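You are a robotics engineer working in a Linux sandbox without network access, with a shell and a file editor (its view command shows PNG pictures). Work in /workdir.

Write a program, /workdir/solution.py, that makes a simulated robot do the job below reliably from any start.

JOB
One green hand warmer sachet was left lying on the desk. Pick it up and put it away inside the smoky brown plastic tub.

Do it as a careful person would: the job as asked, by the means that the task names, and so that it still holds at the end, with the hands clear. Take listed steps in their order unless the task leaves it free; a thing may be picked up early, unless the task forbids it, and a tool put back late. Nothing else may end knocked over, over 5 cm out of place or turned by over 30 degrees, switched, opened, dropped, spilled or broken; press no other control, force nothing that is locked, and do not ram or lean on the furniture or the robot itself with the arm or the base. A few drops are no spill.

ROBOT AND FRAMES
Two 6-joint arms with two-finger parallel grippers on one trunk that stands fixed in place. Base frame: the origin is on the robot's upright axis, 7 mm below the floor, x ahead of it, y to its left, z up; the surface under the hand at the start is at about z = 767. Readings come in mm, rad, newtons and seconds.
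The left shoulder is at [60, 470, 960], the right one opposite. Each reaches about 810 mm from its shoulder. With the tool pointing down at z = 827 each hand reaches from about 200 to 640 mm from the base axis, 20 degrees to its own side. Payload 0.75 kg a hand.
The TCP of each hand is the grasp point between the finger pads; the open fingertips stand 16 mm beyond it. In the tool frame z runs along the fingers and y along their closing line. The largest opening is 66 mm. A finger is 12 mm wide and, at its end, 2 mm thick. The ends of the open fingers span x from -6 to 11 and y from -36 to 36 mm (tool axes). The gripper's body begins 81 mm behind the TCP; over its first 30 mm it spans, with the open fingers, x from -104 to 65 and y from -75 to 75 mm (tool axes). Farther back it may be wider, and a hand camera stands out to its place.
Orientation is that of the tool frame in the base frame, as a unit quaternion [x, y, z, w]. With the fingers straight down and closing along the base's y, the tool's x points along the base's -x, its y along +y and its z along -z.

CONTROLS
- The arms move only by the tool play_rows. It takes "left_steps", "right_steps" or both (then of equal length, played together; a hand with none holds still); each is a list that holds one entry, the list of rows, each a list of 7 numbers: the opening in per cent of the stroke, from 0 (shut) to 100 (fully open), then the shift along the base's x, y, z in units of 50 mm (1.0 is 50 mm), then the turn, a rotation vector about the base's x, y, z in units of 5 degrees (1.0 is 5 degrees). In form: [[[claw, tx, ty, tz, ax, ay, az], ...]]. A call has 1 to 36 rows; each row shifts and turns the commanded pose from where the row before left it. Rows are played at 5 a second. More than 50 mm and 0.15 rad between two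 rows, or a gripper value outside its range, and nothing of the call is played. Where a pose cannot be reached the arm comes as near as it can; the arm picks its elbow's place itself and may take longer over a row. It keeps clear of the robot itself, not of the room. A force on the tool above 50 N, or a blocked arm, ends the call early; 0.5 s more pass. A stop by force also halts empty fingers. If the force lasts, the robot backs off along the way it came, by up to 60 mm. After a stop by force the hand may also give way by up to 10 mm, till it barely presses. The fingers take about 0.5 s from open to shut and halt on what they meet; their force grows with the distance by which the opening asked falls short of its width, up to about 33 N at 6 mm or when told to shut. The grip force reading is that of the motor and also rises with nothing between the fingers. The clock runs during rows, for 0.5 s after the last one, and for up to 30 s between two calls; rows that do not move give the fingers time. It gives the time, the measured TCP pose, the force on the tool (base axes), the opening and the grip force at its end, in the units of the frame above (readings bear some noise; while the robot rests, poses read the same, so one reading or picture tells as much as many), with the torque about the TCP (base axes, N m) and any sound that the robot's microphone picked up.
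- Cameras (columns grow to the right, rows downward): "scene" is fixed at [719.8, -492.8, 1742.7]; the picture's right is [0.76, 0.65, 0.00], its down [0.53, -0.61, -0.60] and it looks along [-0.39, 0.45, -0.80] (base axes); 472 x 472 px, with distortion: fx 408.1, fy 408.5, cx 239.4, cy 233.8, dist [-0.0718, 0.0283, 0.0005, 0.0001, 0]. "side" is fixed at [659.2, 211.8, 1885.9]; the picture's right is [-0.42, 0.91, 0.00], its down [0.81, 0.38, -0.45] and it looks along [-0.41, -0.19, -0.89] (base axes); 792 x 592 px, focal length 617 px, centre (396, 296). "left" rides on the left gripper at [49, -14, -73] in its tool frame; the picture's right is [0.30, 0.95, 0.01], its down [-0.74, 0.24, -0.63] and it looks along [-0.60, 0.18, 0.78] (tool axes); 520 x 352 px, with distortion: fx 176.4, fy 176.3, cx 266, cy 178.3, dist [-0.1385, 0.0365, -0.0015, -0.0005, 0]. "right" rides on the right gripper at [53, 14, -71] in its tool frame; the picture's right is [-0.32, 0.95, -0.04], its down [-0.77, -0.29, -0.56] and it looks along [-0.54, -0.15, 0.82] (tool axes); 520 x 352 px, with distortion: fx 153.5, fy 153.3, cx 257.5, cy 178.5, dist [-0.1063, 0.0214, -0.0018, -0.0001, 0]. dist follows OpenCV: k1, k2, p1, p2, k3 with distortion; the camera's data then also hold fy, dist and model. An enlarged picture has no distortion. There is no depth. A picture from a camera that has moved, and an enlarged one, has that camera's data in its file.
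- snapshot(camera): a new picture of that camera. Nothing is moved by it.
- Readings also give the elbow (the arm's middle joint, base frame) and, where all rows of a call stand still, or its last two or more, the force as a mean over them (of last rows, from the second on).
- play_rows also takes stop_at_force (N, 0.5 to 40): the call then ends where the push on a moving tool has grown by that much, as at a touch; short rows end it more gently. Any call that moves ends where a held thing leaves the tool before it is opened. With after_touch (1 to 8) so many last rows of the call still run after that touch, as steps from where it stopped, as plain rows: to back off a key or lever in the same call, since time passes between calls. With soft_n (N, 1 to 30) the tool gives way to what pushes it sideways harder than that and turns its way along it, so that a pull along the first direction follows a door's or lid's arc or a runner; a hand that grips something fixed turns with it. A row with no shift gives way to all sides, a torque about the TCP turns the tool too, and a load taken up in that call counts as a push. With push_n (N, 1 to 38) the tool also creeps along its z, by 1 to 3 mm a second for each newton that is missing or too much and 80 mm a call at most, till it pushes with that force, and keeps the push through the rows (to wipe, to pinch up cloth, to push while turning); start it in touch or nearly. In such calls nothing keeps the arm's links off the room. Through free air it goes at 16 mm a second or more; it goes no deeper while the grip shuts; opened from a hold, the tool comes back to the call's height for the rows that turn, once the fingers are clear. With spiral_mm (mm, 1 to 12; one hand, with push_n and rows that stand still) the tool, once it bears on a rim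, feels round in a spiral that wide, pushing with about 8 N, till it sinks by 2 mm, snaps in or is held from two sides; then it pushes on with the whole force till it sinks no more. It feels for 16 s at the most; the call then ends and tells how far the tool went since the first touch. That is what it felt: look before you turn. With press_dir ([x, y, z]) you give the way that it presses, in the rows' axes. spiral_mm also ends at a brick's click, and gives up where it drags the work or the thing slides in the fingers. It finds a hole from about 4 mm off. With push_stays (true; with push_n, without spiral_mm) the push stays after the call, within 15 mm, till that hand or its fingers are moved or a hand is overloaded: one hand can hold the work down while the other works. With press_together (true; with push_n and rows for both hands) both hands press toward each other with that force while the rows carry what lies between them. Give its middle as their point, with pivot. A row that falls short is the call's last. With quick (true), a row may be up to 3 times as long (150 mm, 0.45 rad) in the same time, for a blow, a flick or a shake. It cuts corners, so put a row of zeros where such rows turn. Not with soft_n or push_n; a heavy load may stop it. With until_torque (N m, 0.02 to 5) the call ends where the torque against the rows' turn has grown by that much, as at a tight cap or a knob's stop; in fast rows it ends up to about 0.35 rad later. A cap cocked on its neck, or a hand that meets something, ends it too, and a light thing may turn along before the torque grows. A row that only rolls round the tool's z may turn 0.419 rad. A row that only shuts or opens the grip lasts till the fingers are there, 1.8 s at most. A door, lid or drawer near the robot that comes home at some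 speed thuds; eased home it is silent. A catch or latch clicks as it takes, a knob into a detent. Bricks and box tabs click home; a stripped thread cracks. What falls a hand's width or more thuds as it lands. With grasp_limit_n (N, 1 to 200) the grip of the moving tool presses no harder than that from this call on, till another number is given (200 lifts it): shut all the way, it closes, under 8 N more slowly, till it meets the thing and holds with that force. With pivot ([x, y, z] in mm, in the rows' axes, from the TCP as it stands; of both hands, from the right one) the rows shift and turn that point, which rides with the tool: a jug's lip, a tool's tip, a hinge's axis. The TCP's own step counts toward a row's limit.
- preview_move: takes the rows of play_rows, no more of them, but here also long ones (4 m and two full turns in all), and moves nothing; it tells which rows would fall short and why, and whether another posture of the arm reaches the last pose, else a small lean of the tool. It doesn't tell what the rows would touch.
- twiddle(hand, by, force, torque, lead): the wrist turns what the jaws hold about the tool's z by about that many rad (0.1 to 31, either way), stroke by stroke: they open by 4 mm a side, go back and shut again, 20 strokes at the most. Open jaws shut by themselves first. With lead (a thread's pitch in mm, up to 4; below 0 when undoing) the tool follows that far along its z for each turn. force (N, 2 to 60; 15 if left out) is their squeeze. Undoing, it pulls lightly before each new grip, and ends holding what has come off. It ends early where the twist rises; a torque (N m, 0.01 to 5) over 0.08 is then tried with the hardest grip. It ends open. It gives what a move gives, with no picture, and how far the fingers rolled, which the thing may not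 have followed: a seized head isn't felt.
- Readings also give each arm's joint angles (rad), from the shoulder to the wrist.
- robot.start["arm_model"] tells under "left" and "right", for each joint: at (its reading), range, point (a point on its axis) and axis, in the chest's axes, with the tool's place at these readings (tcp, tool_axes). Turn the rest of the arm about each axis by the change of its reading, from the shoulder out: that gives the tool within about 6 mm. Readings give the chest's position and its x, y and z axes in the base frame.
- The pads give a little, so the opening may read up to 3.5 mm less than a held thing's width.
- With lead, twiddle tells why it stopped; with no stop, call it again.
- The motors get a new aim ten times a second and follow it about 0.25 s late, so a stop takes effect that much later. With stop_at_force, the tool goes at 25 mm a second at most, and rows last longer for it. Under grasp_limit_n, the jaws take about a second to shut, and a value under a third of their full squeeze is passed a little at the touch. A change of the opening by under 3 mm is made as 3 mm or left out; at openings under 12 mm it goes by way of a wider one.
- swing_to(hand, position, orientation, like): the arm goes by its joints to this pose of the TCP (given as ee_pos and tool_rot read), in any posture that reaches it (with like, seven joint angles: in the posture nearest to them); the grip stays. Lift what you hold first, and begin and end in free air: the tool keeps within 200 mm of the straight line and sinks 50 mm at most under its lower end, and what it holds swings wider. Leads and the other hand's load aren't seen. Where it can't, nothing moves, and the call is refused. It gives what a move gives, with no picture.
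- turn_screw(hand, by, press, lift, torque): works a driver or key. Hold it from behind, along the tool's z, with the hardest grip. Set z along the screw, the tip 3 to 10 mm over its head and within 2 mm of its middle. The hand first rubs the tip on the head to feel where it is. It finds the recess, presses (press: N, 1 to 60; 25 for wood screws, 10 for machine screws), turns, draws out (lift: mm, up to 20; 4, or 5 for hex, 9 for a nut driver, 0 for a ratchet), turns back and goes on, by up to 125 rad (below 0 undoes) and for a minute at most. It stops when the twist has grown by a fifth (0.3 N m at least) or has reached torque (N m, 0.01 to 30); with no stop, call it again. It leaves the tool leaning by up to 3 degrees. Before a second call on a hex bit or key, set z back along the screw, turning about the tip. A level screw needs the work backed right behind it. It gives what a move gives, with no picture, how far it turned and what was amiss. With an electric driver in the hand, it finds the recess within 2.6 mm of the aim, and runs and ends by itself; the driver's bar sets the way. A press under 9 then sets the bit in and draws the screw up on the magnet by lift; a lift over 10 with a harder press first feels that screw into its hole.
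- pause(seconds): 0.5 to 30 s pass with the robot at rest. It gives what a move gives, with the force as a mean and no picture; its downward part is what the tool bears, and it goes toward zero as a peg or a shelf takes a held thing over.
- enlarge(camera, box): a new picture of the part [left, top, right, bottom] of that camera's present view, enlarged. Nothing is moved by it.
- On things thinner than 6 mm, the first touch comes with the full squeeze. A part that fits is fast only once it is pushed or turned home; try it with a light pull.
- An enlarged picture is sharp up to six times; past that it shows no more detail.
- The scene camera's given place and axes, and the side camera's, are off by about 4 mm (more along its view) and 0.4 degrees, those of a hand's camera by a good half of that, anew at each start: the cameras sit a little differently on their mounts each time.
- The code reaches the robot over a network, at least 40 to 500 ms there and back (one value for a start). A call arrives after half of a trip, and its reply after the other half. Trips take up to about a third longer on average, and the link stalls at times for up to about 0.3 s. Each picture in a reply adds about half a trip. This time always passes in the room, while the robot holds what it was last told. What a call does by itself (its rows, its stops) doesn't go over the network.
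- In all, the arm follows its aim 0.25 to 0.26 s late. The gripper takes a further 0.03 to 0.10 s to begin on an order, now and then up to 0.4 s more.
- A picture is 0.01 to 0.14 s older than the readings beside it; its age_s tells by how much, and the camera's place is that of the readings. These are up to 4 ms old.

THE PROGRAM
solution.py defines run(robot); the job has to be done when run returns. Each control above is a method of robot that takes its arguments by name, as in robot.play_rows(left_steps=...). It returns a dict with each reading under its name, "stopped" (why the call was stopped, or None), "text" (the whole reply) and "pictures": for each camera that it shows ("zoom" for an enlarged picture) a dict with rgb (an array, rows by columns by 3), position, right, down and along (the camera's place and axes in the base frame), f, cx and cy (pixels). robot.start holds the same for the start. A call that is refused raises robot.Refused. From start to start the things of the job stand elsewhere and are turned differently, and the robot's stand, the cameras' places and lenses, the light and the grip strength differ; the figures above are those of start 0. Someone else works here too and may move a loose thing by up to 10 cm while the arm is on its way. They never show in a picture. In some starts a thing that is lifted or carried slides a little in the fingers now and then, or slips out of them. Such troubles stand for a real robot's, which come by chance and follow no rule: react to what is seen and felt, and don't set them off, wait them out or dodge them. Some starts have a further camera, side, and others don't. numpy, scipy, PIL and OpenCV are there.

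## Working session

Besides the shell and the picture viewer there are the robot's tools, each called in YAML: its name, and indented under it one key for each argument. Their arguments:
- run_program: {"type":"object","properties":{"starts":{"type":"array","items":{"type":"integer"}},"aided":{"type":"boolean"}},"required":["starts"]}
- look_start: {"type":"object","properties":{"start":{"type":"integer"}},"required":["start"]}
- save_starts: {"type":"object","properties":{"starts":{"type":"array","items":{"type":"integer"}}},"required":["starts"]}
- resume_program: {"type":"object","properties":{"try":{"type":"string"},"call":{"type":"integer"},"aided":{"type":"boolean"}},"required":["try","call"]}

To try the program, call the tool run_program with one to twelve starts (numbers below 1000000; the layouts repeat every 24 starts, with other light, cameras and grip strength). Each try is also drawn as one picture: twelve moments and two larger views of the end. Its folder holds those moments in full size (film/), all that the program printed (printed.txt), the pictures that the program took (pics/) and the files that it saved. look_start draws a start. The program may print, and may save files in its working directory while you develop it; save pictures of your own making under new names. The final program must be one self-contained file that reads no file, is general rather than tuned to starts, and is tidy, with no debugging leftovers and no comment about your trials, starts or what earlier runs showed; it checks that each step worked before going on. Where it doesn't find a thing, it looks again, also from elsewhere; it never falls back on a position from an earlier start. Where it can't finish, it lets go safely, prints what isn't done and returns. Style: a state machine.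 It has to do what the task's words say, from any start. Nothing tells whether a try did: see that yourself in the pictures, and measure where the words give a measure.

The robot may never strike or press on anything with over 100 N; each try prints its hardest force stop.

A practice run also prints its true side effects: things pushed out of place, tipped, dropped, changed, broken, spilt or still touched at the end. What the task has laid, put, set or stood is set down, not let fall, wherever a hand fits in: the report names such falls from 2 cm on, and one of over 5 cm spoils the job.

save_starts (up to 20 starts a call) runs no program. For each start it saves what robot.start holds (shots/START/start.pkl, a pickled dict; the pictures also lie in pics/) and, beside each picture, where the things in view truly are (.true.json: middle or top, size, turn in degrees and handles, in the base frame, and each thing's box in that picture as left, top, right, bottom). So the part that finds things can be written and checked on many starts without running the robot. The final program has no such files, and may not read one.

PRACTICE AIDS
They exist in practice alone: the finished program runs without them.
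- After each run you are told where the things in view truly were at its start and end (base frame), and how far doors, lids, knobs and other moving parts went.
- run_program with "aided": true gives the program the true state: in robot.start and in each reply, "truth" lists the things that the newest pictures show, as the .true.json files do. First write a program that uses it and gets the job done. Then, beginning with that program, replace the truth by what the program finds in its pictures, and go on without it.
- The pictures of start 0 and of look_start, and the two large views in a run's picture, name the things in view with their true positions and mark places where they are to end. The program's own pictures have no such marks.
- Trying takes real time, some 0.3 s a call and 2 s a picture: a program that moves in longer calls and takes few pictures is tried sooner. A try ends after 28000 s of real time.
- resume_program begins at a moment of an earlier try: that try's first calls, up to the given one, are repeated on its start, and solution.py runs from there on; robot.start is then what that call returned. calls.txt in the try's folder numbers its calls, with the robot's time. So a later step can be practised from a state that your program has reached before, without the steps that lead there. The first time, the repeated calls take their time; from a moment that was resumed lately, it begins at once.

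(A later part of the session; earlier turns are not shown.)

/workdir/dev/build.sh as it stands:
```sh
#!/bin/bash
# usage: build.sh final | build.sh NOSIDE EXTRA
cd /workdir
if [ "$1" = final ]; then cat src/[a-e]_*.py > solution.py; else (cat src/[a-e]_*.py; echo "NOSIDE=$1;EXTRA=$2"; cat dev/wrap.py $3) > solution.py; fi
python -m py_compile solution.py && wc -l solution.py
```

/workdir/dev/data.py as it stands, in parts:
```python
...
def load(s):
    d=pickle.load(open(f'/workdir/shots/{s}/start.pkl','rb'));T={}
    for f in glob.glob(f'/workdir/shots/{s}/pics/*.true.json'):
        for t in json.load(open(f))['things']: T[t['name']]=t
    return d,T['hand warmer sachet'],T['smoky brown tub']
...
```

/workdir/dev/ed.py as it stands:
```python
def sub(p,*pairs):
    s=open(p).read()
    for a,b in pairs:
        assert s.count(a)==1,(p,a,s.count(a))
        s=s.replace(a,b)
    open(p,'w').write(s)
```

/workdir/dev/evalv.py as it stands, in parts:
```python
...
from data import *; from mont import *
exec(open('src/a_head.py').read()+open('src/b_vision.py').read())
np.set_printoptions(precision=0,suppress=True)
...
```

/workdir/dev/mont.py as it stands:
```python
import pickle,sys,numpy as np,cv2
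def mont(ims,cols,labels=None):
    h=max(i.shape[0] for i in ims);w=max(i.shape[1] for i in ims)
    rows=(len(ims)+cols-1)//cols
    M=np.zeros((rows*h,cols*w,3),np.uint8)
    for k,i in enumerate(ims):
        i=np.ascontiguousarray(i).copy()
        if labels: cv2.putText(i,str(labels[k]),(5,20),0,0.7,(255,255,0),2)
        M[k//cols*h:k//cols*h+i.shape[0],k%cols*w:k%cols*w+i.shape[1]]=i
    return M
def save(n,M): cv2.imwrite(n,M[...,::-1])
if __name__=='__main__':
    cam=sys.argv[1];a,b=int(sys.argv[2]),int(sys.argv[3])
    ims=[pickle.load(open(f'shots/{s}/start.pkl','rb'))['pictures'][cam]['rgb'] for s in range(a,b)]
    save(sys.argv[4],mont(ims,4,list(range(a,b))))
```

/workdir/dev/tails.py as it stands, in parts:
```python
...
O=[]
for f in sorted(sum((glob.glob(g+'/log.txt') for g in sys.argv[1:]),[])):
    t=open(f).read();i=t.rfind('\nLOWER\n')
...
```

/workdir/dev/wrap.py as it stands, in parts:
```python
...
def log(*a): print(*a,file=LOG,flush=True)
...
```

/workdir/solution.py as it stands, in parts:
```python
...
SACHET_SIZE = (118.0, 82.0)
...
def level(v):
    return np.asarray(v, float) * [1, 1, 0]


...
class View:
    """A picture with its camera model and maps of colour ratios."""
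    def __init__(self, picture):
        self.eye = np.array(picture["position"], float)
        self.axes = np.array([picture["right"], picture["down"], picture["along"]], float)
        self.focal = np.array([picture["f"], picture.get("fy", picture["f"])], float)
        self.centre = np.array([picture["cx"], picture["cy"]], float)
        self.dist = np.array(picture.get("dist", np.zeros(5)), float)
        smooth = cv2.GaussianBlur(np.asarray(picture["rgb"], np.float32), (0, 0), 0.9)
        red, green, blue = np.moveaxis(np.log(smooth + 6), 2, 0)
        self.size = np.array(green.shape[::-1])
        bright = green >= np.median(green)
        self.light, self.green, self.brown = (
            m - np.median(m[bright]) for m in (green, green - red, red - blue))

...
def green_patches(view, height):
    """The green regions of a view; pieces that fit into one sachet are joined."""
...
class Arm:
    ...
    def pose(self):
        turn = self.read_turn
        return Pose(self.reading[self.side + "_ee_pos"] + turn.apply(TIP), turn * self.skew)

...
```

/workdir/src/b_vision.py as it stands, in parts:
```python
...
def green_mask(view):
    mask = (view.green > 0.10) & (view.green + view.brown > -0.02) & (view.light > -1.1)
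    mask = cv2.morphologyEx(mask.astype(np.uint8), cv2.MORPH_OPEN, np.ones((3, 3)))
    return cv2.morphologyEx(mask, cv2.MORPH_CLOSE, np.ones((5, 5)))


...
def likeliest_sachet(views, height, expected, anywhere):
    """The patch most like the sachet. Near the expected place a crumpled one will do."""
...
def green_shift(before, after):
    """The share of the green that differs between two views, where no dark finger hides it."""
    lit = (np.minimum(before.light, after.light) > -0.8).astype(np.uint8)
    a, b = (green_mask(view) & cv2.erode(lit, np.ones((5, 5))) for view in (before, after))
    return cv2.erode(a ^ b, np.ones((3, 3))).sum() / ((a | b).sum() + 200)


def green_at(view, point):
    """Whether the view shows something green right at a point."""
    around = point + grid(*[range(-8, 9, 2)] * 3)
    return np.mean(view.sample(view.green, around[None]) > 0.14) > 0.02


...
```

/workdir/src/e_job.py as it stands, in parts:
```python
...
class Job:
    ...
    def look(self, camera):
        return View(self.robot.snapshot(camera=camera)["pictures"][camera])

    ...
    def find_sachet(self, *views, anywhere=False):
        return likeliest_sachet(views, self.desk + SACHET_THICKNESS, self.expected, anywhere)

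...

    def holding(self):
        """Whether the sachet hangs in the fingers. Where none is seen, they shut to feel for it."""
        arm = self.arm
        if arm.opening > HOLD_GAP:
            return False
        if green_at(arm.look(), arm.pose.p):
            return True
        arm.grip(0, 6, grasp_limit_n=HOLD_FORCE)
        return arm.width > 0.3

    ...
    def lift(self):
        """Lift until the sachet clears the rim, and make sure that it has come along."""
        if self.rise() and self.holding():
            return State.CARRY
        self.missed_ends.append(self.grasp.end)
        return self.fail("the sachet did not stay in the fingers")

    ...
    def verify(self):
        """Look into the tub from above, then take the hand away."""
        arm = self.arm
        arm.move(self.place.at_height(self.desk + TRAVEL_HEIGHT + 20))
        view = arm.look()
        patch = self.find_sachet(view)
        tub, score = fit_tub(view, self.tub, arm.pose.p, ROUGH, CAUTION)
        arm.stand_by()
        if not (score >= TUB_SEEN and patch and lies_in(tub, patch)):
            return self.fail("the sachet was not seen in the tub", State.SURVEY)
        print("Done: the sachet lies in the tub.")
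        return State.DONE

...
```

View /workdir/dev/slips.png

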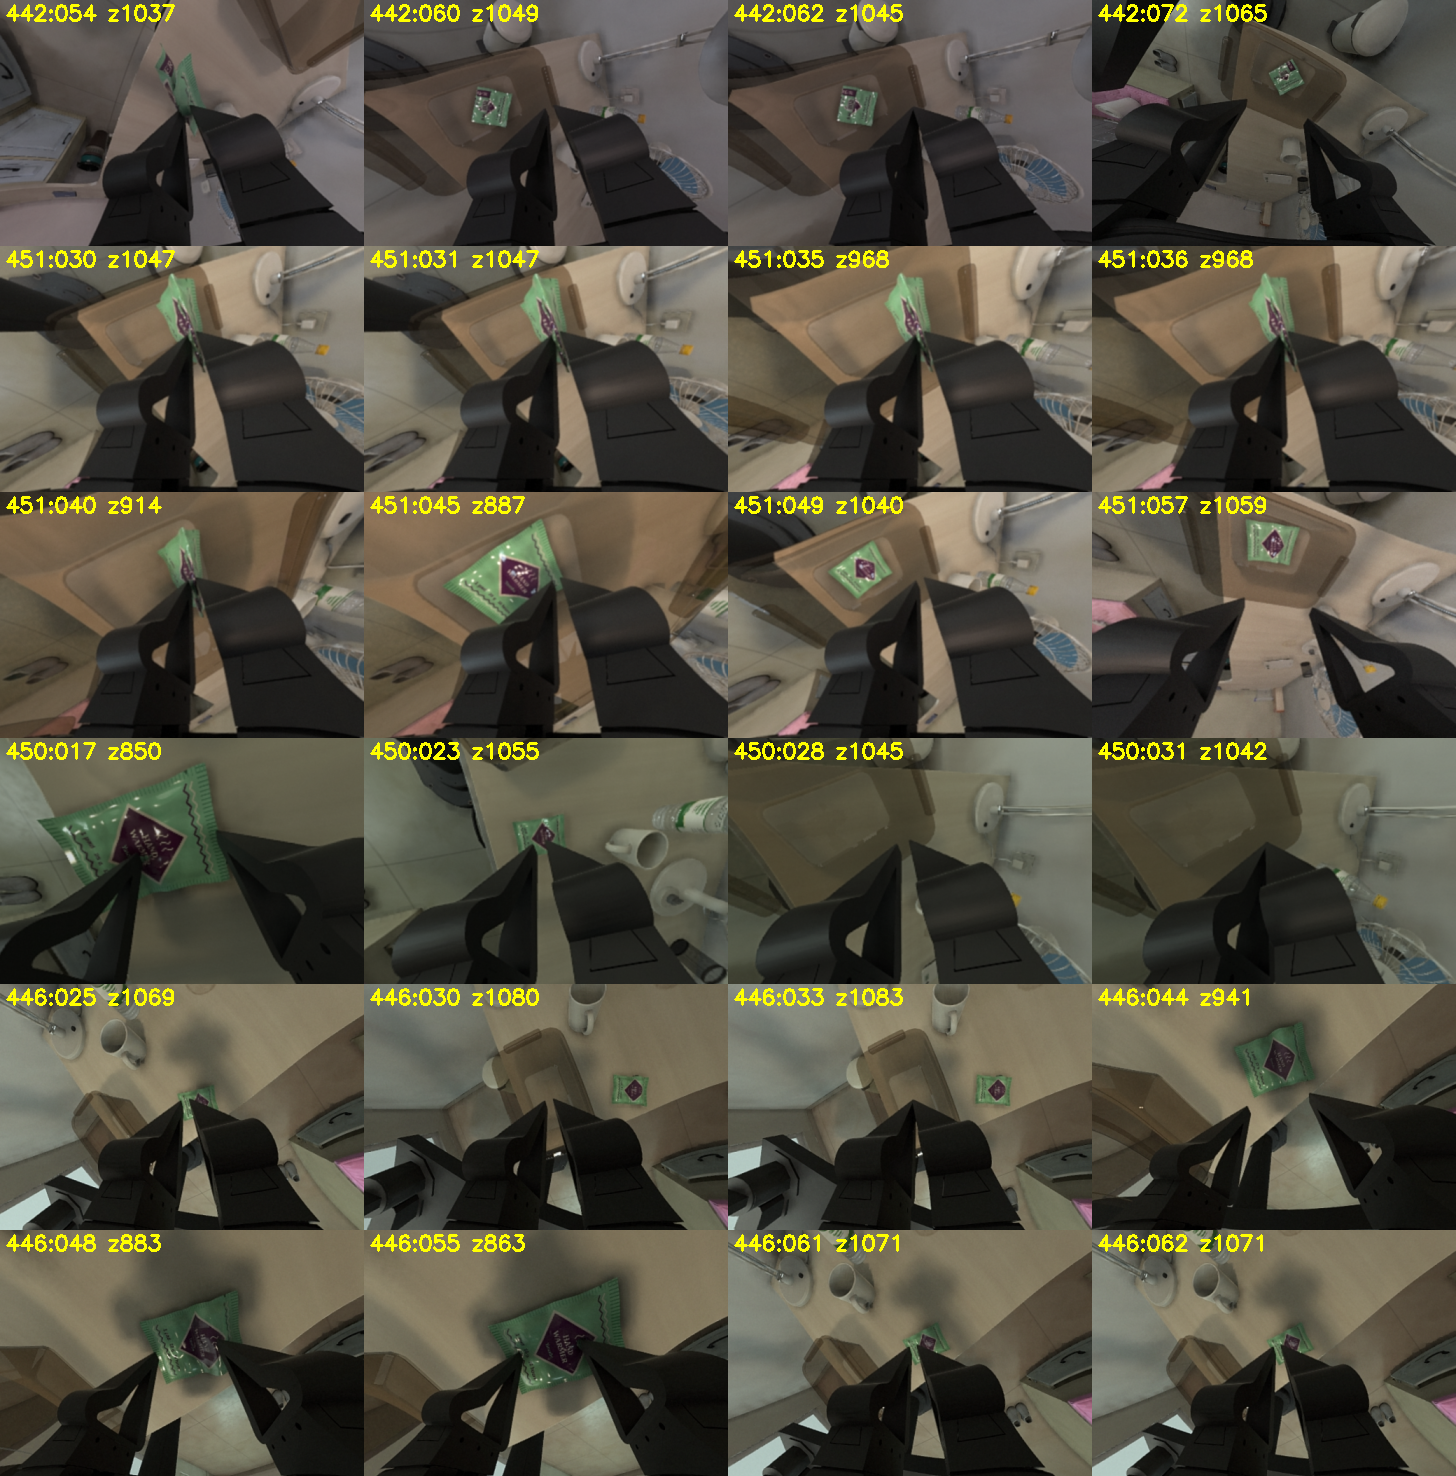

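```bash
cd /workdir && cp solution.py dev/final_057.py && cat > dev/behind.py <<'E'
import sys,glob,re,json; sys.path.insert(0,'/workdir/dev')
from final_057 import *
for d in sorted(glob.glob('runs/0[2-5]*')):
    try: L=open(d+'/log.txt').read().split('\n')
    except: continue
    if 'LIFT' not in L or 'SURVEY' not in L: continue
    i=L.index('LIFT')
    S=lambda l:np.array(eval(re.search(r'S (\[.*?\])',l).group(1)))
    try:
        s0=S(L[i-3] if ' S [' in L[i-3] else L[i-1]);j=i+1
        while L[j+1].startswith('    '): j+=1
        s1=S(L[j])
    except Exception as e: continue
    desk=s0[2]-6;prev=None
    for f in sorted(glob.glob(d+'/pics/*t.png')):
        p=json.load(open(f[:-3]+'json'));z=p['position'][2]-desk
        if prev is not None and prev<135 and z>230: break
        prev=z
    else: continue
    p['rgb']=cv2.imread(f)[...,::-1];v=View(p)
    P=[(q.span,q.share,np.linalg.norm(level(q.centre-s0))) for q in green_patches(v,desk+4)]
    P=[q for q in P if q[0]<260 and q[2]<130 and q[1]>.05]
    held=s1[2]>desk+80
    print('HELD' if held else 'DESK',d[5:],*['span %.0f share %.2f off %.0f |'%q for q in P])
E
python dev/behind.py > dev/behind.txt; grep -c HELD dev/behind.txt; grep -c DESK dev/behind.txt; grep HELD dev/behind.txt | grep span; grep DESK dev/behind.txt | tail -25; dev/build.sh 0 0
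```

```text
29
5
HELD 030_start320 span 249 share 3.59 off 127 | span 102 share 0.11 off 94 |
HELD 030_start321 span 67 share 0.11 off 127 |
HELD 048_start409 span 182 share 1.31 off 113 |
HELD 048_start411 span 146 share 1.04 off 22 |
HELD 051_start425 span 180 share 1.59 off 56 | span 92 share 0.13 off 99 |
HELD 051_start426 span 159 share 1.19 off 13 |
DESK 048_start408 span 133 share 0.93 off 26 |
DESK 048_start415 span 141 share 0.82 off 11 |
DESK 051_start421 span 127 share 0.84 off 39 |
DESK 051_start422 span 129 share 0.83 off 9 |
DESK 051_start429 span 118 share 0.67 off 9 |
1053 solution.py
```

run_program:
  starts: [442,451,433]
  aided: true

```text
start 442: the program ran to its end; ended at 88 s after 56 calls; force stops 0; side effects: none; picture: runs/059_start442/film.png
truly, at the start (base frame, mm): hand warmer sachet middle [520.0, -122.0, 758.0], turned -169.0 degrees; smoky brown tub middle [446.0, 72.0, 816.0], turned -139.0 degrees
truly, at the end (base frame, mm): hand warmer sachet middle [473.0, 109.0, 766.0]; smoky brown tub middle [446.0, 72.0, 816.0], turned -139.0 degrees
truly, parts that move: side unit top drawer slides from 0 (shut) to 360 (open) mm: 0 at the start, 0 to 0 on the way, 0 at the end; side unit middle drawer slides from 0 (shut) to 360 (open) mm: 0 at the start, 0 to 0 on the way, 0 at the end; desk lamp switch slides from 0 (shut) to 2 (open) mm: -0 at the start, -0 to -0 on the way, -0 at the end
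Done: the sachet lies in the tub.
sur cho R app ali tou pin lif car aim ent low 28 rel dra 0.01 0.04 ver

start 451: the program ran to its end; ended at 203 s after 116 calls; force stops 0; side effects: none; picture: runs/059_start451/film.png
truly, at the start (base frame, mm): hand warmer sachet middle [579.0, -207.0, 762.0], turned -87.0 degrees; smoky brown tub middle [443.0, 48.0, 820.0], turned -139.0 degrees
truly, at the end (base frame, mm): hand warmer sachet middle [467.0, 69.0, 768.0]; smoky brown tub middle [443.0, 48.0, 820.0], turned -139.0 degrees
truly, parts that move: side unit top drawer slides from 0 (shut) to 360 (open) mm: 0 at the start, 0 to 0 on the way, 0 at the end; desk fan speed dial turns from 0 (shut) to 120 (open) degrees: 0 at the start, 0 to 0 on the way, 0 at the end; side unit middle drawer slides from 0 (shut) to 360 (open) mm: 0 at the start, 0 to 0 on the way, 0 at the end; desk lamp switch slides from 0 (shut) to 2 (open) mm: -0 at the start, -0 to -0 on the way, -0 at the end
Done: the sachet lies in the tub.
sur cho R app ali tou pin lif car ! bac sur cho R app ali tou pin lif car ! bac sur cho R app ali tou pin lif car aim ent low 35 rel dra 0.08 0.00 ver

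start 433: the program ran to its end; ended at 142 s after 108 calls; force stops 0; side effects: none; picture: runs/059_start433/film.png
truly, at the start (base frame, mm): hand warmer sachet middle [606.0, -99.0, 767.0], turned 31.0 degrees; smoky brown tub middle [495.0, 87.0, 824.0], turned 33.0 degrees
truly, at the end (base frame, mm): hand warmer sachet middle [482.0, 72.0, 776.0]; smoky brown tub middle [495.0, 87.0, 824.0], turned 33.0 degrees
truly, parts that move: side unit top drawer slides from 0 (shut) to 360 (open) mm: 64.1 at the start, 64.1 to 64.1 on the way, 64.1 at the end; ink pad lid turns from 0 (shut) to 115 (open) degrees: -0 at the start, -0 to -0 on the way, -0 at the end; side unit middle drawer slides from 0 (shut) to 360 (open) mm: 0 at the start, 0 to 0 on the way, 0 at the end; desk fan speed dial turns from 0 (shut) to 120 (open) degrees: 0 at the start, 0 to 0 on the way, 0 at the end
Done: the sachet lies in the tub.
sur cho R app ali tou pin lif car aim ent low 63 rel dra 0.29 ! rel dra 0.31 ! rel dra 0.36 ! rel dra 0.29 ! rel dra 0.34 ! rel dra 0.00 ver
```

```bash
cd /workdir && sed -n '/^LOWER/,$p' runs/059_start433/log.txt | sed -E 's/ F \[[^]]*\]//; s/\[0\. 0\. 0\.\] //' | awk '/ w (11|12|21|22|33|34|45|46)\./{next}{print}' | cut -c1-150 | head -32; grep -A3 '^LIFT' runs/059_start451/log.txt | cut -c1-190; python - <<'E'
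import sys,glob,os,re,json; sys.path.insert(0,'/workdir/dev')
from mont import *
import final_057 as F
ims=[];names=[]
fs=sorted(glob.glob('runs/059_start433/pics/*t.png'))[-13:-9]
vs=[]
for f in fs:
    p=json.load(open(f[:-3]+'json'));p['rgb']=cv2.imread(f)[...,::-1];vs.append(F.View(p));ims.append(p['rgb']);names.append(os.path.basename(f))
    if len(vs)%2==0:
        a,b=vs[-2:]
        lit=(np.minimum(a.light,b.light)>-.8).astype(np.uint8)
        ims.append(np.dstack([F.green_mask(a)*255,F.green_mask(b)*255,lit*120]).astype(np.uint8));names.append('%.2f'%F.green_shift(a,b))
save('dev/s433.png',mont(ims,3,names))
E
```

```text
LOWER
  moved False 0.36/0.26[-7 -7] 0.52/0.37[0 0]
    39 r 55.2 [ -0.3   1.5 -34.8] -> [475.0, 68.2, 839.6] w 7.3 1.0  S [485.0, 82.0, 813.0] T [495.0, 87.0, 824.0]
  AT [-23.5   0.   58.7] over desk 63
  tail [ 5.7 13.7 53.7 45.7] lowest 9.713532174814532
RELEASE
    44 r 62.2 -> [475.3, 68.7, 840.1] w 59.7 0.0  S [482.0, 72.0, 776.0] T [495.0, 87.0, 824.0]
DRAW_OUT
    45 r 63.4 [-0.7 -0.9 -0.4] -> [474.3, 68.4, 837.0] w 59.7 0.2  S [482.0, 72.0, 776.0] T [495.0, 87.0, 824.0]
    47 r 64.8 -> [474.1, 67.5, 837.0] w 29.7 0.0  S [482.0, 72.0, 776.0] T [495.0, 87.0, 824.0]
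  shift 0.29
    49 r 66.3 [0.5 0.3 2.7] -> [475.1, 67.9, 839.6] w 29.7 0.1  S [482.0, 72.0, 776.0] T [495.0, 87.0, 824.0]
    50 r 68.2 -> [475.5, 67.6, 840.1] w 0.0 26.0  S [482.0, 72.0, 776.0] T [495.0, 87.0, 824.0]
  FAIL the sachet is caught on a finger
RELEASE
    55 r 76.0 -> [475.7, 68.6, 840.2] w 60.1 0.0  S [482.0, 72.0, 776.0] T [495.0, 87.0, 824.0]
DRAW_OUT
    56 r 77.2 [-1.1 -0.8 -0.5] -> [475.5, 66.6, 837.9] w 60.1 0.0  S [482.0, 72.0, 776.0] T [495.0, 87.0, 824.0]
    58 r 78.7 -> [475.5, 66.6, 837.9] w 30.0 0.0  S [482.0, 72.0, 776.0] T [495.0, 87.0, 824.0]
  shift 0.31
    60 r 80.2 [-0.9  1.2  1.8] -> [474.8, 67.1, 837.9] w 30.0 0.0  S [482.0, 72.0, 776.0] T [495.0, 87.0, 824.0]
    61 r 82.2 -> [474.0, 67.5, 837.6] w 0.0 26.2  S [482.0, 72.0, 776.0] T [495.0, 87.0, 824.0]
  FAIL the sachet is caught on a finger
RELEASE
    66 r 89.2 -> [473.6, 68.3, 836.6] w 60.1 0.0  S [482.0, 72.0, 776.0] T [495.0, 87.0, 824.0]
DRAW_OUT
    67 r 90.4 [ 1.  -0.5  3.1] -> [473.4, 66.8, 836.0] w 60.1 0.1  S [482.0, 72.0, 776.0] T [495.0, 87.0, 824.0]
    69 r 91.9 -> [473.9, 66.5, 836.2] w 30.0 0.1  S [482.0, 72.0, 776.0] T [495.0, 87.0, 824.0]
  shift 0.36
    71 r 93.4 [0.7 1.3 3.5] -> [474.3, 66.8, 836.6] w 30.0 0.1  S [482.0, 72.0, 776.0] T [495.0, 87.0, 824.0]
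    72 r 95.3 -> [474.7, 67.2, 836.9] w 0.0 25.8  S [482.0, 72.0, 776.0] T [495.0, 87.0, 824.0]
  FAIL the sachet is caught on a finger
LIFT
    18 r 35.1 [ -2.1  -1.  206.2] -> [594.3, -216.0, 946.3] F [32.5, 11.9, 3.4, 0.757] w 8.7 0.1  S [581.0, -210.0, 765.0] T [443.0, 48.0, 820.0]
    19 r 36.6 [-2.4  6.2 32.9] -> [593.1, -211.7, 979.5] F [31.7, 11.8, 5.4, 0.747] w 8.7 0.1  S [581.0, -210.0, 765.0] T [443.0, 48.0, 820.0]
CARRY
--
LIFT
    46 r 86.6 [ -2.5  -1.3 205.6] -> [596.5, -207.8, 951.1] F [33.0, 11.8, 4.6, 0.733] w 8.7 0.0  S [576.0, -205.0, 764.0] T [443.0, 48.0, 820.0]
    47 r 88.1 [-2.4  1.1 28.2] -> [595.8, -207.0, 977.9] F [21.2, 9.0, 1.1, 0.738] w 8.7 0.0  S [576.0, -205.0, 764.0] T [443.0, 48.0, 820.0]
CARRY
--
LIFT
    76 r 146.3 [ -2.3  -1.1 201.9] -> [591.8, -206.8, 943.5] F [32.8, 12.7, 5.1, 0.768] w 1.6 14.6  S [589.0, -196.0, 913.0] T [443.0, 48.0, 820.0]
    77 r 147.8 [ 2.9  1.6 35.9] -> [595.9, -205.6, 974.7] F [-1.5, 0.1, -9.3, 0.742] w 1.6 14.6  S [594.0, -194.0, 945.0] T [443.0, 48.0, 820.0]
CARRY
```

View /workdir/dev/s433.png

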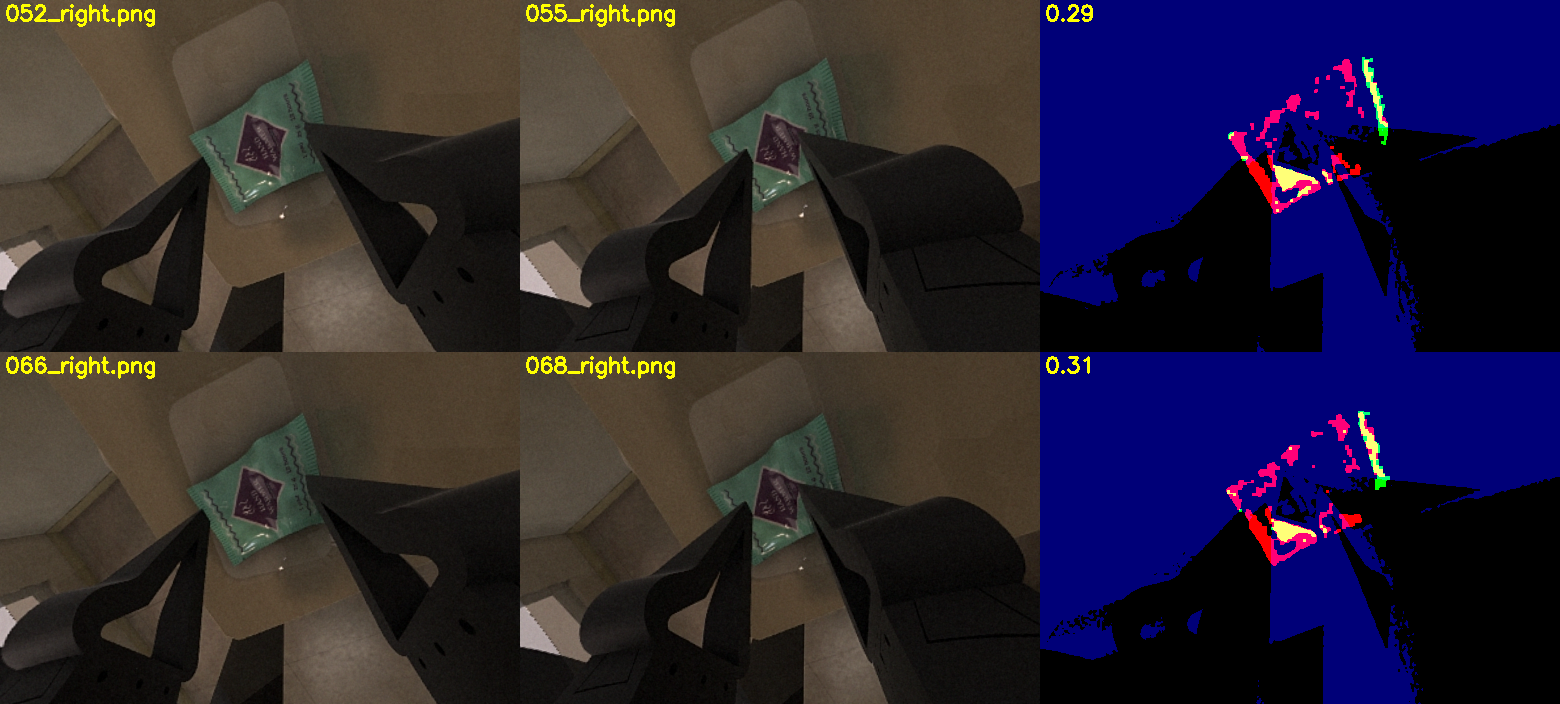

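```bash
cd /workdir && cat > dev/pairs.py <<'E'
import sys,glob,re,json; sys.path.insert(0,'/workdir/dev')
from final_057 import *
def V(f):
    p=json.load(open(f[:-3]+'json'));p['rgb']=cv2.imread(f)[...,::-1];return View(p)
def gs(before,after,t):
    lit = (np.minimum(before.light, after.light) > -0.8).astype(np.uint8)
    a, b = ((view.green>t) & cv2.erode(lit, np.ones((5, 5))) for view in (before, after))
    return cv2.erode(a ^ b, np.ones((3, 3))).sum() / ((a | b).sum() + 200)
R=[]
for d in sorted(glob.glob('runs/0[45]*')):
    try: L=open(d+'/log.txt').read().split('\n')
    except: continue
    sh=[i for i,l in enumerate(L) if l.startswith('  shift')]
    fs=[f for f in sorted(glob.glob(d+'/pics/*t.png'))]
    if not sh or len(fs)<3: continue
    end=len(fs)-(2 if '051_start423' in d else 1)
    fs=fs[end-2*len(sh):end]
    for k,i in enumerate(sh):
        S=[np.array(eval(re.search(r'S (\[.*?\])',l).group(1))) for l in L[:i] if ' S [' in l][-2:]
        a,b=V(fs[2*k]),V(fs[2*k+1]);o=green_shift(a,b)
        if abs(o-float(L[i].split()[1]))>.02 or len(S)<2: continue
        R.append((np.linalg.norm(S[1]-S[0]),o,gs(a,b,.12),gs(a,b,.16),gs(a,b,.2),d[5:]))
for r in sorted(R):
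    if r[0]>1.5 or max(r[1:5])>.07: print('moved %.0f old %.2f new %.2f %.2f %.2f %s'%r)
print(len(R))
E
python dev/pairs.py; python - <<'E'
import sys,glob,re,json; sys.path.insert(0,'/workdir/dev')
from final_057 import *
from mont import *
ims=[];names=[]
for d in sorted(glob.glob('runs/048*')+glob.glob('runs/051*')+glob.glob('runs/05[789]*')):
    fs=[f for f in sorted(glob.glob(d+'/pics/*t.png')) if '000_' not in f]
    J=[json.load(open(f[:-3]+'json')) for f in fs]
    for i in range(1,len(fs)-3):
        z0,z1=J[i-1]['position'][2],J[i]['position'][2]
        if z0<885 and z1-z0>165:
            def V(k): p=dict(J[k]);p['rgb']=cv2.imread(fs[k])[...,::-1];return View(p)
            a=likeliest_sachet([V(i-1)],760,None,True)
            if a is None: continue
            q=likeliest_sachet([V(i)],760,a.centre,False)
            if q and np.linalg.norm(q.centre-a.centre)<70 and q.share>.3:
                ims.append(np.ascontiguousarray(cv2.imread(fs[i])[40:230,140:380,::-1]));names.append('%s %.0f %.2f %.0f'%(d[-3:],q.span,q.share,np.linalg.norm(q.centre-a.centre)))
save('dev/lift.png',mont(ims,6,names))
E
```

```text
moved 0 old 0.00 new 0.21 0.22 0.13 048_start419
moved 0 old 0.00 new 0.11 0.08 0.05 059_start451
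moved 0 old 0.00 new 0.13 0.00 0.00 053_start429
moved 0 old 0.01 new 0.13 0.06 0.00 051_start429
moved 0 old 0.01 new 0.23 0.12 0.00 059_start442
moved 0 old 0.01 new 0.09 0.01 0.01 048_start417
moved 0 old 0.02 new 0.12 0.01 0.01 048_start414
moved 0 old 0.02 new 0.16 0.02 0.02 052_start423
moved 0 old 0.02 new 0.63 0.01 0.02 048_start409
moved 0 old 0.02 new 0.13 0.12 0.01 051_start425
moved 0 old 0.03 new 0.16 0.03 0.04 051_start427
moved 0 old 0.03 new 0.08 0.02 0.03 051_start426
moved 0 old 0.03 new 0.14 0.03 0.03 051_start429
moved 0 old 0.04 new 0.37 0.17 0.13 048_start410
moved 0 old 0.04 new 0.15 0.05 0.05 059_start442
moved 0 old 0.08 new 0.00 0.00 0.00 051_start421
moved 0 old 0.08 new 0.17 0.06 0.06 051_start427
moved 0 old 0.08 new 0.15 0.13 0.12 059_start451
moved 0 old 0.09 new 0.09 0.01 0.01 048_start416
moved 0 old 0.09 new 0.01 0.00 0.01 048_start408
moved 0 old 0.10 new 0.10 0.01 0.00 051_start431
moved 0 old 0.11 new 0.10 0.02 0.02 055_start431
moved 0 old 0.13 new 0.16 0.15 0.10 051_start425
moved 0 old 0.14 new 0.11 0.05 0.01 055_start431
moved 0 old 0.29 new 0.00 0.00 0.01 059_start433
moved 0 old 0.29 new 0.00 0.01 0.01 059_start433
moved 0 old 0.31 new 0.01 0.00 0.01 059_start433
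moved 0 old 0.34 new 0.00 0.01 0.01 059_start433
moved 0 old 0.36 new 0.00 0.01 0.01 059_start433
moved 1 old 0.05 new 0.18 0.03 0.03 048_start412
moved 4 old 0.62 new 0.50 0.58 0.59 052_start423
moved 5 old 0.38 new 0.21 0.16 0.15 055_start431
moved 6 old 0.29 new 0.27 0.25 0.26 051_start424
moved 6 old 0.29 new 0.27 0.25 0.26 051_start424
moved 7 old 0.26 new 0.20 0.17 0.17 051_start424
moved 7 old 0.61 new 0.52 0.57 0.59 051_start423
moved 7 old 0.49 new 0.43 0.48 0.49 052_start423
moved 7 old 0.13 new 0.09 0.11 0.12 051_start422
moved 8 old 0.55 new 0.57 0.58 0.57 054_start415
moved 8 old 0.55 new 0.35 0.31 0.33 051_start431
moved 9 old 0.51 new 0.42 0.39 0.40 055_start431
moved 9 old 0.51 new 0.42 0.50 0.51 052_start423
moved 11 old 0.53 new 0.42 0.39 0.39 051_start431
moved 11 old 0.45 new 0.47 0.44 0.42 051_start429
moved 12 old 0.57 new 0.56 0.55 0.54 051_start429
moved 13 old 0.41 new 0.49 0.48 0.49 053_start429
moved 13 old 0.43 new 0.47 0.45 0.47 053_start429
moved 14 old 0.39 new 0.35 0.33 0.32 051_start429
moved 14 old 0.41 new 0.34 0.36 0.38 050_start415
moved 15 old 0.41 new 0.43 0.42 0.41 053_start429
moved 73 old 0.53 new 0.51 0.51 0.52 048_start415
74
```

View /workdir/dev/lift.png

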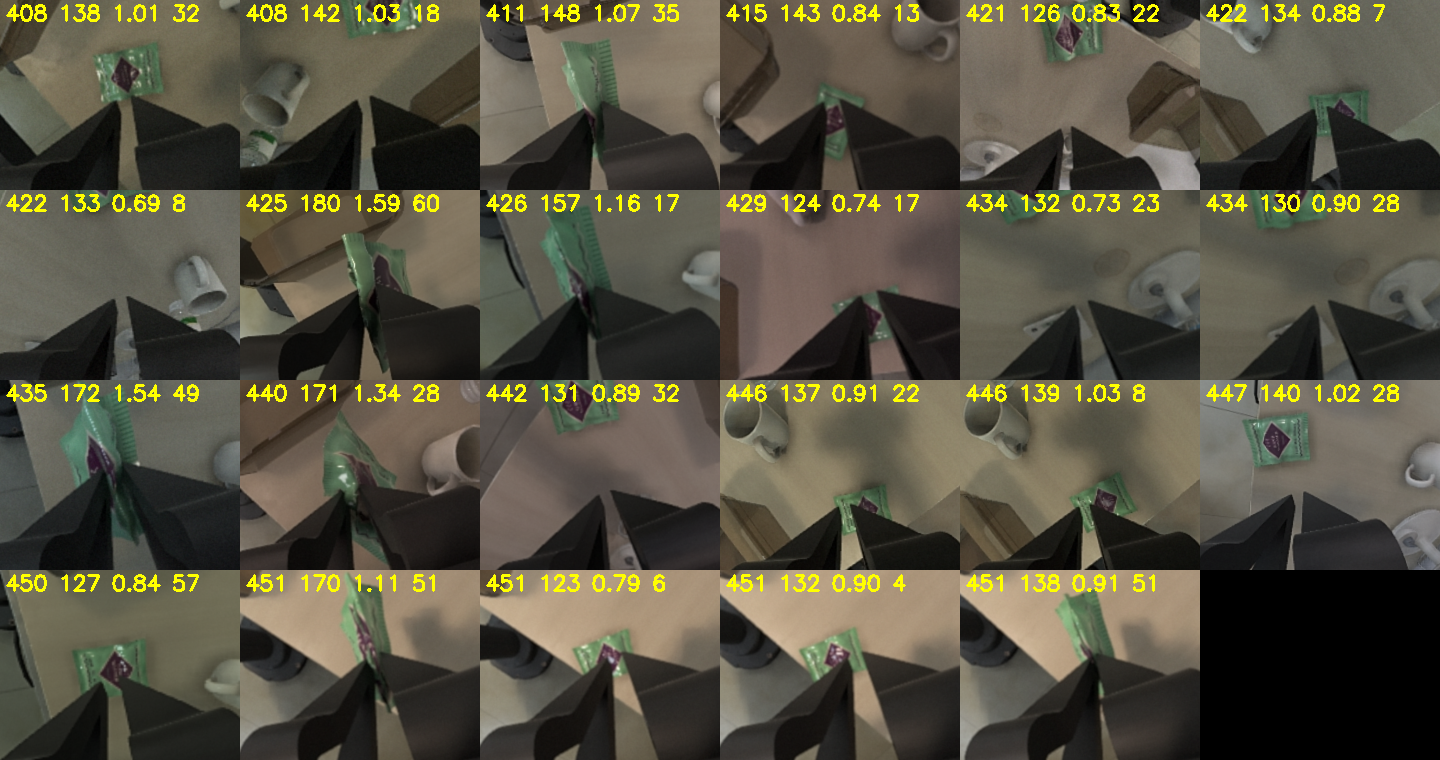

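```bash
cd /workdir && python - <<'E'
import sys; sys.path.insert(0,'dev')
from ed import sub
sub('src/e_job.py',
 ('''        """Whether the sachet hangs in the fingers. Where none is seen, they shut to feel for it."""
''','''        """Whether the sachet hangs in the fingers. Where sight leaves doubt, they shut to feel."""
'''),
 ('''        if green_at(arm.look(), arm.pose.p):
''','''        view = arm.look()
        if green_at(view, arm.pose.p) and not self.left_behind(view):
'''),
 ('''    def holding(self):
''','''    def left_behind(self, view):
        """Whether the green in a view could be the sachet still lying where it lay."""
        patch = self.find_sachet(view)
        return (patch is not None and patch.share > 0.5 and patch.span < np.hypot(*SACHET_SIZE) + 2
                and np.linalg.norm(patch.centre - self.sachet.centre) < 70)

    def holding(self):
'''))
sub('src/b_vision.py',('a, b = (green_mask(view) & cv2.erode(lit','a, b = ((view.green > 0.2) & cv2.erode(lit'))
s=open('src/b_vision.py').read().rstrip('\n')+'\n\n';open('src/b_vision.py','w').write(s)
E
dev/build.sh final; awk 'length>100' solution.py; grep -B3 -n -- '-- arms' solution.py; dev/build.sh 1 0
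```

```text
999 solution.py
339-    return rounded_distance(x, y, *TUB_FOOT).min() < 8
340-
341-
342:# -------------------------------------------------------------------- arms
1061 solution.py
```

run_program:
  starts: [456,457,458,460,463,466,470,471,474,475,477,479]
  aided: true

```text
start 456: the program ran to its end; ended at 78 s after 50 calls; force stops 0; side effects: none; picture: runs/060_start456/film.png
truly, at the start (base frame, mm): hand warmer sachet middle [446.0, -417.0, 771.0], turned 78.0 degrees; smoky brown tub middle [368.0, -215.0, 828.0], turned -160.0 degrees
truly, at the end (base frame, mm): hand warmer sachet middle [383.0, -208.0, 778.0]; smoky brown tub middle [368.0, -215.0, 828.0], turned -160.0 degrees
truly, parts that move: side unit top drawer slides from 0 (shut) to 360 (open) mm: 0 at the start, 0 to 0 on the way, 0 at the end; desk fan speed dial turns from 0 (shut) to 120 (open) degrees: 0 at the start, 0 to 0 on the way, 0 at the end; side unit middle drawer slides from 0 (shut) to 360 (open) mm: 27.5 at the start, 27.5 to 27.5 on the way, 27.5 at the end; desk fan vanes turns from 0 (shut) to 180 (open) degrees: 0 at the start, 0 to 0 on the way, 0 at the end; desk lamp switch slides from 0 (shut) to 2 (open) mm: -0 at the start, -0 to -0 on the way, -0 at the end
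Done: the sachet lies in the tub.
sur cho R app ali tou pin lif car aim ent low 28 rel dra 0.05 0.06 ver

start 457: the program ran to its end; ended at 70 s after 51 calls; force stops 0; side effects: hand warmer sachet was let fall 3 cm into its place; picture: runs/060_start457/film.png
truly, at the start (base frame, mm): hand warmer sachet middle [606.0, -99.0, 767.0], turned 31.0 degrees; smoky brown tub middle [495.0, 87.0, 824.0], turned 33.0 degrees
truly, at the end (base frame, mm): hand warmer sachet middle [492.0, 78.0, 775.0]; smoky brown tub middle [498.0, 86.0, 824.0], turned 32.0 degrees
truly, parts that move: side unit top drawer slides from 0 (shut) to 360 (open) mm: 64.1 at the start, 64.1 to 64.1 on the way, 64.1 at the end; ink pad lid turns from 0 (shut) to 115 (open) degrees: -0 at the start, -0 to -0 on the way, -0 at the end; side unit middle drawer slides from 0 (shut) to 360 (open) mm: 0 at the start, 0 to 0 on the way, 0 at the end; desk fan speed dial turns from 0 (shut) to 120 (open) degrees: 0 at the start, 0 to 0 on the way, 0 at the end
Done: the sachet lies in the tub.
sur cho R app ali tou pin lif car aim ent low 58 rel dra 0.01 0.00 ver

start 458: the program ran to its end; ended at 75 s after 52 calls; force stops 0; side effects: none; picture: runs/060_start458/film.png
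truly, at the start (base frame, mm): hand warmer sachet middle [637.0, -190.0, 758.0], turned -11.0 degrees; smoky brown tub middle [397.0, 112.0, 816.0], turned -138.0 degrees
truly, at the end (base frame, mm): hand warmer sachet middle [417.0, 144.0, 766.0]; smoky brown tub middle [397.0, 112.0, 816.0], turned -138.0 degrees
truly, parts that move: side unit top drawer slides from 0 (shut) to 360 (open) mm: 0 at the start, 0 to 0 on the way, 0 at the end; desk fan speed dial turns from 0 (shut) to 120 (open) degrees: 0 at the start, 0 to 0 on the way, 0 at the end; desk fan vanes turns from 0 (shut) to 180 (open) degrees: 0 at the start, 0 to 0 on the way, 0 at the end; side unit middle drawer slides from 0 (shut) to 360 (open) mm: 36 at the start, 36 to 36 on the way, 36 at the end; desk lamp switch slides from 0 (shut) to 2 (open) mm: -0 at the start, -0 to -0 on the way, -0 at the end
Done: the sachet lies in the tub.
sur cho R app ali tou pin lif car aim ent low 31 rel dra 0.03 0.00 ver

start 460: the program ran to its end; ended at 66 s after 51 calls; force stops 0; side effects: none; picture: runs/060_start460/film.png
truly, at the start (base frame, mm): hand warmer sachet middle [603.0, -202.0, 760.0], turned 97.0 degrees; smoky brown tub middle [432.0, -48.0, 818.0], turned -36.0 degrees
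truly, at the end (base frame, mm): hand warmer sachet middle [432.0, -50.0, 770.0]; smoky brown tub middle [432.0, -48.0, 818.0], turned -36.0 degrees
truly, parts that move: side unit top drawer slides from 0 (shut) to 360 (open) mm: 0 at the start, 0 to 0 on the way, 0 at the end; desk fan speed dial turns from 0 (shut) to 120 (open) degrees: 0 at the start, 0 to 0 on the way, 0 at the end; side unit middle drawer slides from 0 (shut) to 360 (open) mm: 0 at the start, 0 to 0 on the way, 0 at the end; desk fan vanes turns from 0 (shut) to 180 (open) degrees: 0 at the start, 0 to 0 on the way, 0 at the end
Done: the sachet lies in the tub.
sur cho R app ali tou pin lif car aim ent low 30 rel dra 0.01 0.00 ver

start 463: the program ran to its end; ended at 62 s after 50 calls; force stops 0; side effects: none; picture: runs/060_start463/film.png
truly, at the start (base frame, mm): hand warmer sachet middle [542.0, -62.0, 762.0], turned -27.0 degrees; smoky brown tub middle [351.0, 49.0, 820.0], turned 135.0 degrees
truly, at the end (base frame, mm): hand warmer sachet middle [346.0, 43.0, 781.0]; smoky brown tub middle [352.0, 50.0, 820.0], turned 135.0 degrees
truly, parts that move: side unit top drawer slides from 0 (shut) to 360 (open) mm: 0 at the start, 0 to 0 on the way, 0 at the end; desk fan speed dial turns from 0 (shut) to 120 (open) degrees: 0 at the start, 0 to 0 on the way, 0 at the end; side unit middle drawer slides from 0 (shut) to 360 (open) mm: 58.6 at the start, 58.6 to 58.6 on the way, 58.6 at the end; desk fan vanes turns from 0 (shut) to 180 (open) degrees: 0 at the start, 0 to 0 on the way, 0 at the end
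Done: the sachet lies in the tub.
sur cho R app ali tou pin lif car aim ent low 32 rel dra 0.01 0.02 ver

start 466: the program ran to its end; ended at 84 s after 61 calls; force stops 0; side effects: none; picture: runs/060_start466/film.png
truly, at the start (base frame, mm): hand warmer sachet middle [520.0, -122.0, 758.0], turned -169.0 degrees; smoky brown tub middle [446.0, 72.0, 816.0], turned -139.0 degrees
truly, at the end (base frame, mm): hand warmer sachet middle [480.0, 97.0, 765.0]; smoky brown tub middle [446.0, 72.0, 816.0], turned -139.0 degrees
truly, parts that move: side unit top drawer slides from 0 (shut) to 360 (open) mm: 0 at the start, 0 to 0 on the way, 0 at the end; side unit middle drawer slides from 0 (shut) to 360 (open) mm: 0 at the start, 0 to 0 on the way, 0 at the end; desk fan speed dial turns from 0 (shut) to 120 (open) degrees: 0 at the start, 0 to 0 on the way, 0 at the end; desk lamp switch slides from 0 (shut) to 2 (open) mm: -0 at the start, -0 to -0 on the way, -0 at the end
Done: the sachet lies in the tub.
sur cho R app ali cho R app ali tou pin lif car aim ent low 28 rel dra 0.05 0.00 ver

start 470: the program ran to its end; ended at 154 s after 113 calls; force stops 0; side effects: none; picture: runs/060_start470/film.png
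truly, at the start (base frame, mm): hand warmer sachet middle [610.0, -140.0, 767.0], turned -171.0 degrees; smoky brown tub middle [517.0, 51.0, 825.0], turned -141.0 degrees
truly, at the end (base frame, mm): hand warmer sachet middle [549.0, 90.0, 773.0]; smoky brown tub middle [517.0, 51.0, 825.0], turned -141.0 degrees
truly, parts that move: side unit top drawer slides from 0 (shut) to 360 (open) mm: 0 at the start, 0 to 0 on the way, 0 at the end; side unit middle drawer slides from 0 (shut) to 360 (open) mm: 0 at the start, 0 to 0 on the way, 0 at the end; desk fan speed dial turns from 0 (shut) to 120 (open) degrees: 0 at the start, 0 to 0 on the way, 0 at the end; desk lamp switch slides from 0 (shut) to 2 (open) mm: -0 at the start, -0 to -0 on the way, -0 at the end
Done: the sachet lies in the tub.
sur cho R app ali tou pin lif car aim ent low 55 rel dra 0.00 0.00 ver ! sur cho R app ali tou pin lif car aim ent low 47 rel dra 0.65 ! rel dra 0.00 0.00 ver

start 471: the program ran to its end; ended at 71 s after 49 calls; force stops 0; side effects: none; picture: runs/060_start471/film.png
truly, at the start (base frame, mm): hand warmer sachet middle [559.0, -177.0, 773.0], turned 160.0 degrees; smoky brown tub middle [424.0, -4.0, 830.0], turned 140.0 degrees
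truly, at the end (base frame, mm): hand warmer sachet middle [410.0, 12.0, 779.0]; smoky brown tub middle [424.0, -4.0, 830.0], turned 140.0 degrees
truly, parts that move: side unit top drawer slides from 0 (shut) to 360 (open) mm: 0 at the start, 0 to 0 on the way, 0 at the end; desk fan speed dial turns from 0 (shut) to 120 (open) degrees: 0 at the start, 0 to 0 on the way, 0 at the end; side unit middle drawer slides from 0 (shut) to 360 (open) mm: 54.7 at the start, 54.7 to 54.7 on the way, 54.7 at the end
Done: the sachet lies in the tub.
sur cho R app ali tou pin lif car aim ent low 34 rel dra 0.00 0.00 ver

start 474: the program ran to its end; ended at 78 s after 51 calls; force stops 0; side effects: none; picture: runs/060_start474/film.png
truly, at the start (base frame, mm): hand warmer sachet middle [489.0, -120.0, 755.0], turned -37.0 degrees; smoky brown tub middle [406.0, 70.0, 813.0], turned -121.0 degrees
truly, at the end (base frame, mm): hand warmer sachet middle [430.0, 100.0, 764.0]; smoky brown tub middle [406.0, 70.0, 813.0], turned -121.0 degrees
truly, parts that move: side unit top drawer slides from 0 (shut) to 360 (open) mm: 55 at the start, 55 to 55 on the way, 55 at the end; desk fan speed dial turns from 0 (shut) to 120 (open) degrees: 0 at the start, 0 to 0 on the way, 0 at the end; side unit middle drawer slides from 0 (shut) to 360 (open) mm: 61.4 at the start, 61.4 to 61.4 on the way, 61.4 at the end; desk lamp switch slides from 0 (shut) to 2 (open) mm: -0 at the start, -0 to -0 on the way, -0 at the end
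Done: the sachet lies in the tub.
sur cho R app ali tou pin lif car aim ent low 34 rel dra 0.05 0.10 ver

start 475: the program ran to its end; ended at 88 s after 58 calls; force stops 0; side effects: none; picture: runs/060_start475/film.png
truly, at the start (base frame, mm): hand warmer sachet middle [579.0, -206.0, 762.0], turned -87.0 degrees; smoky brown tub middle [443.0, 48.0, 820.0], turned -139.0 degrees
truly, at the end (base frame, mm): hand warmer sachet middle [470.0, 71.0, 771.0]; smoky brown tub middle [443.0, 49.0, 820.0], turned -139.0 degrees
truly, parts that move: side unit top drawer slides from 0 (shut) to 360 (open) mm: 0 at the start, 0 to 0 on the way, 0 at the end; desk fan speed dial turns from 0 (shut) to 120 (open) degrees: 0 at the start, 0 to 0 on the way, 0 at the end; side unit middle drawer slides from 0 (shut) to 360 (open) mm: 0 at the start, 0 to 0 on the way, 0 at the end; desk lamp switch slides from 0 (shut) to 2 (open) mm: -0 at the start, -0 to -0 on the way, -0 at the end
Done: the sachet lies in the tub.
sur cho R app ali cho R app ali tou pin lif car aim ent low 21 rel dra 0.01 0.00 ver

start 477: the program ran to its end; ended at 88 s after 49 calls; force stops 0; side effects: none; picture: runs/060_start477/film.png
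truly, at the start (base frame, mm): hand warmer sachet middle [609.0, -107.0, 773.0], turned 59.0 degrees; smoky brown tub middle [355.0, 100.0, 830.0], turned 42.0 degrees
truly, at the end (base frame, mm): hand warmer sachet middle [381.0, 124.0, 780.0]; smoky brown tub middle [355.0, 100.0, 830.0], turned 42.0 degrees; desk lamp middle [605.0, 392.0, 997.0], turned -38.0 degrees
truly, parts that move: side unit top drawer slides from 0 (shut) to 360 (open) mm: 0 at the start, 0 to 0 on the way, 0 at the end; desk fan speed dial turns from 0 (shut) to 120 (open) degrees: 0 at the start, 0 to 0 on the way, 0 at the end; desk fan vanes turns from 0 (shut) to 180 (open) degrees: 0 at the start, 0 to 0 on the way, 0 at the end; desk lamp switch slides from 0 (shut) to 2 (open) mm: -0 at the start, -0 to -0 on the way, -0 at the end
Done: the sachet lies in the tub.
sur cho R app ali tou pin lif car aim ent low 35 rel dra 0.04 0.02 ver

start 479: the program ran to its end; ended at 80 s after 49 calls; force stops 0; side effects: none; picture: runs/060_start479/film.png
truly, at the start (base frame, mm): hand warmer sachet middle [599.0, -51.0, 763.0], turned 132.0 degrees; smoky brown tub middle [401.0, 91.0, 821.0], turned 51.0 degrees
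truly, at the end (base frame, mm): hand warmer sachet middle [414.0, 116.0, 790.0]; smoky brown tub middle [400.0, 94.0, 821.0], turned 51.0 degrees
truly, parts that move: side unit top drawer slides from 0 (shut) to 360 (open) mm: 0 at the start, 0 to 0 on the way, 0 at the end; desk fan speed dial turns from 0 (shut) to 120 (open) degrees: 0 at the start, 0 to 0 on the way, 0 at the end; side unit middle drawer slides from 0 (shut) to 360 (open) mm: 0 at the start, 0 to 0 on the way, 0 at the end; desk fan vanes turns from 0 (shut) to 180 (open) degrees: 0 at the start, 0 to 0 on the way, 0 at the end; desk lamp switch slides from 0 (shut) to 2 (open) mm: -0 at the start, -0 to -0 on the way, -0 at the end
Done: the sachet lies in the tub.
sur cho R app ali tou pin lif car aim ent low 29 rel dra 0.07 0.01 ver
```

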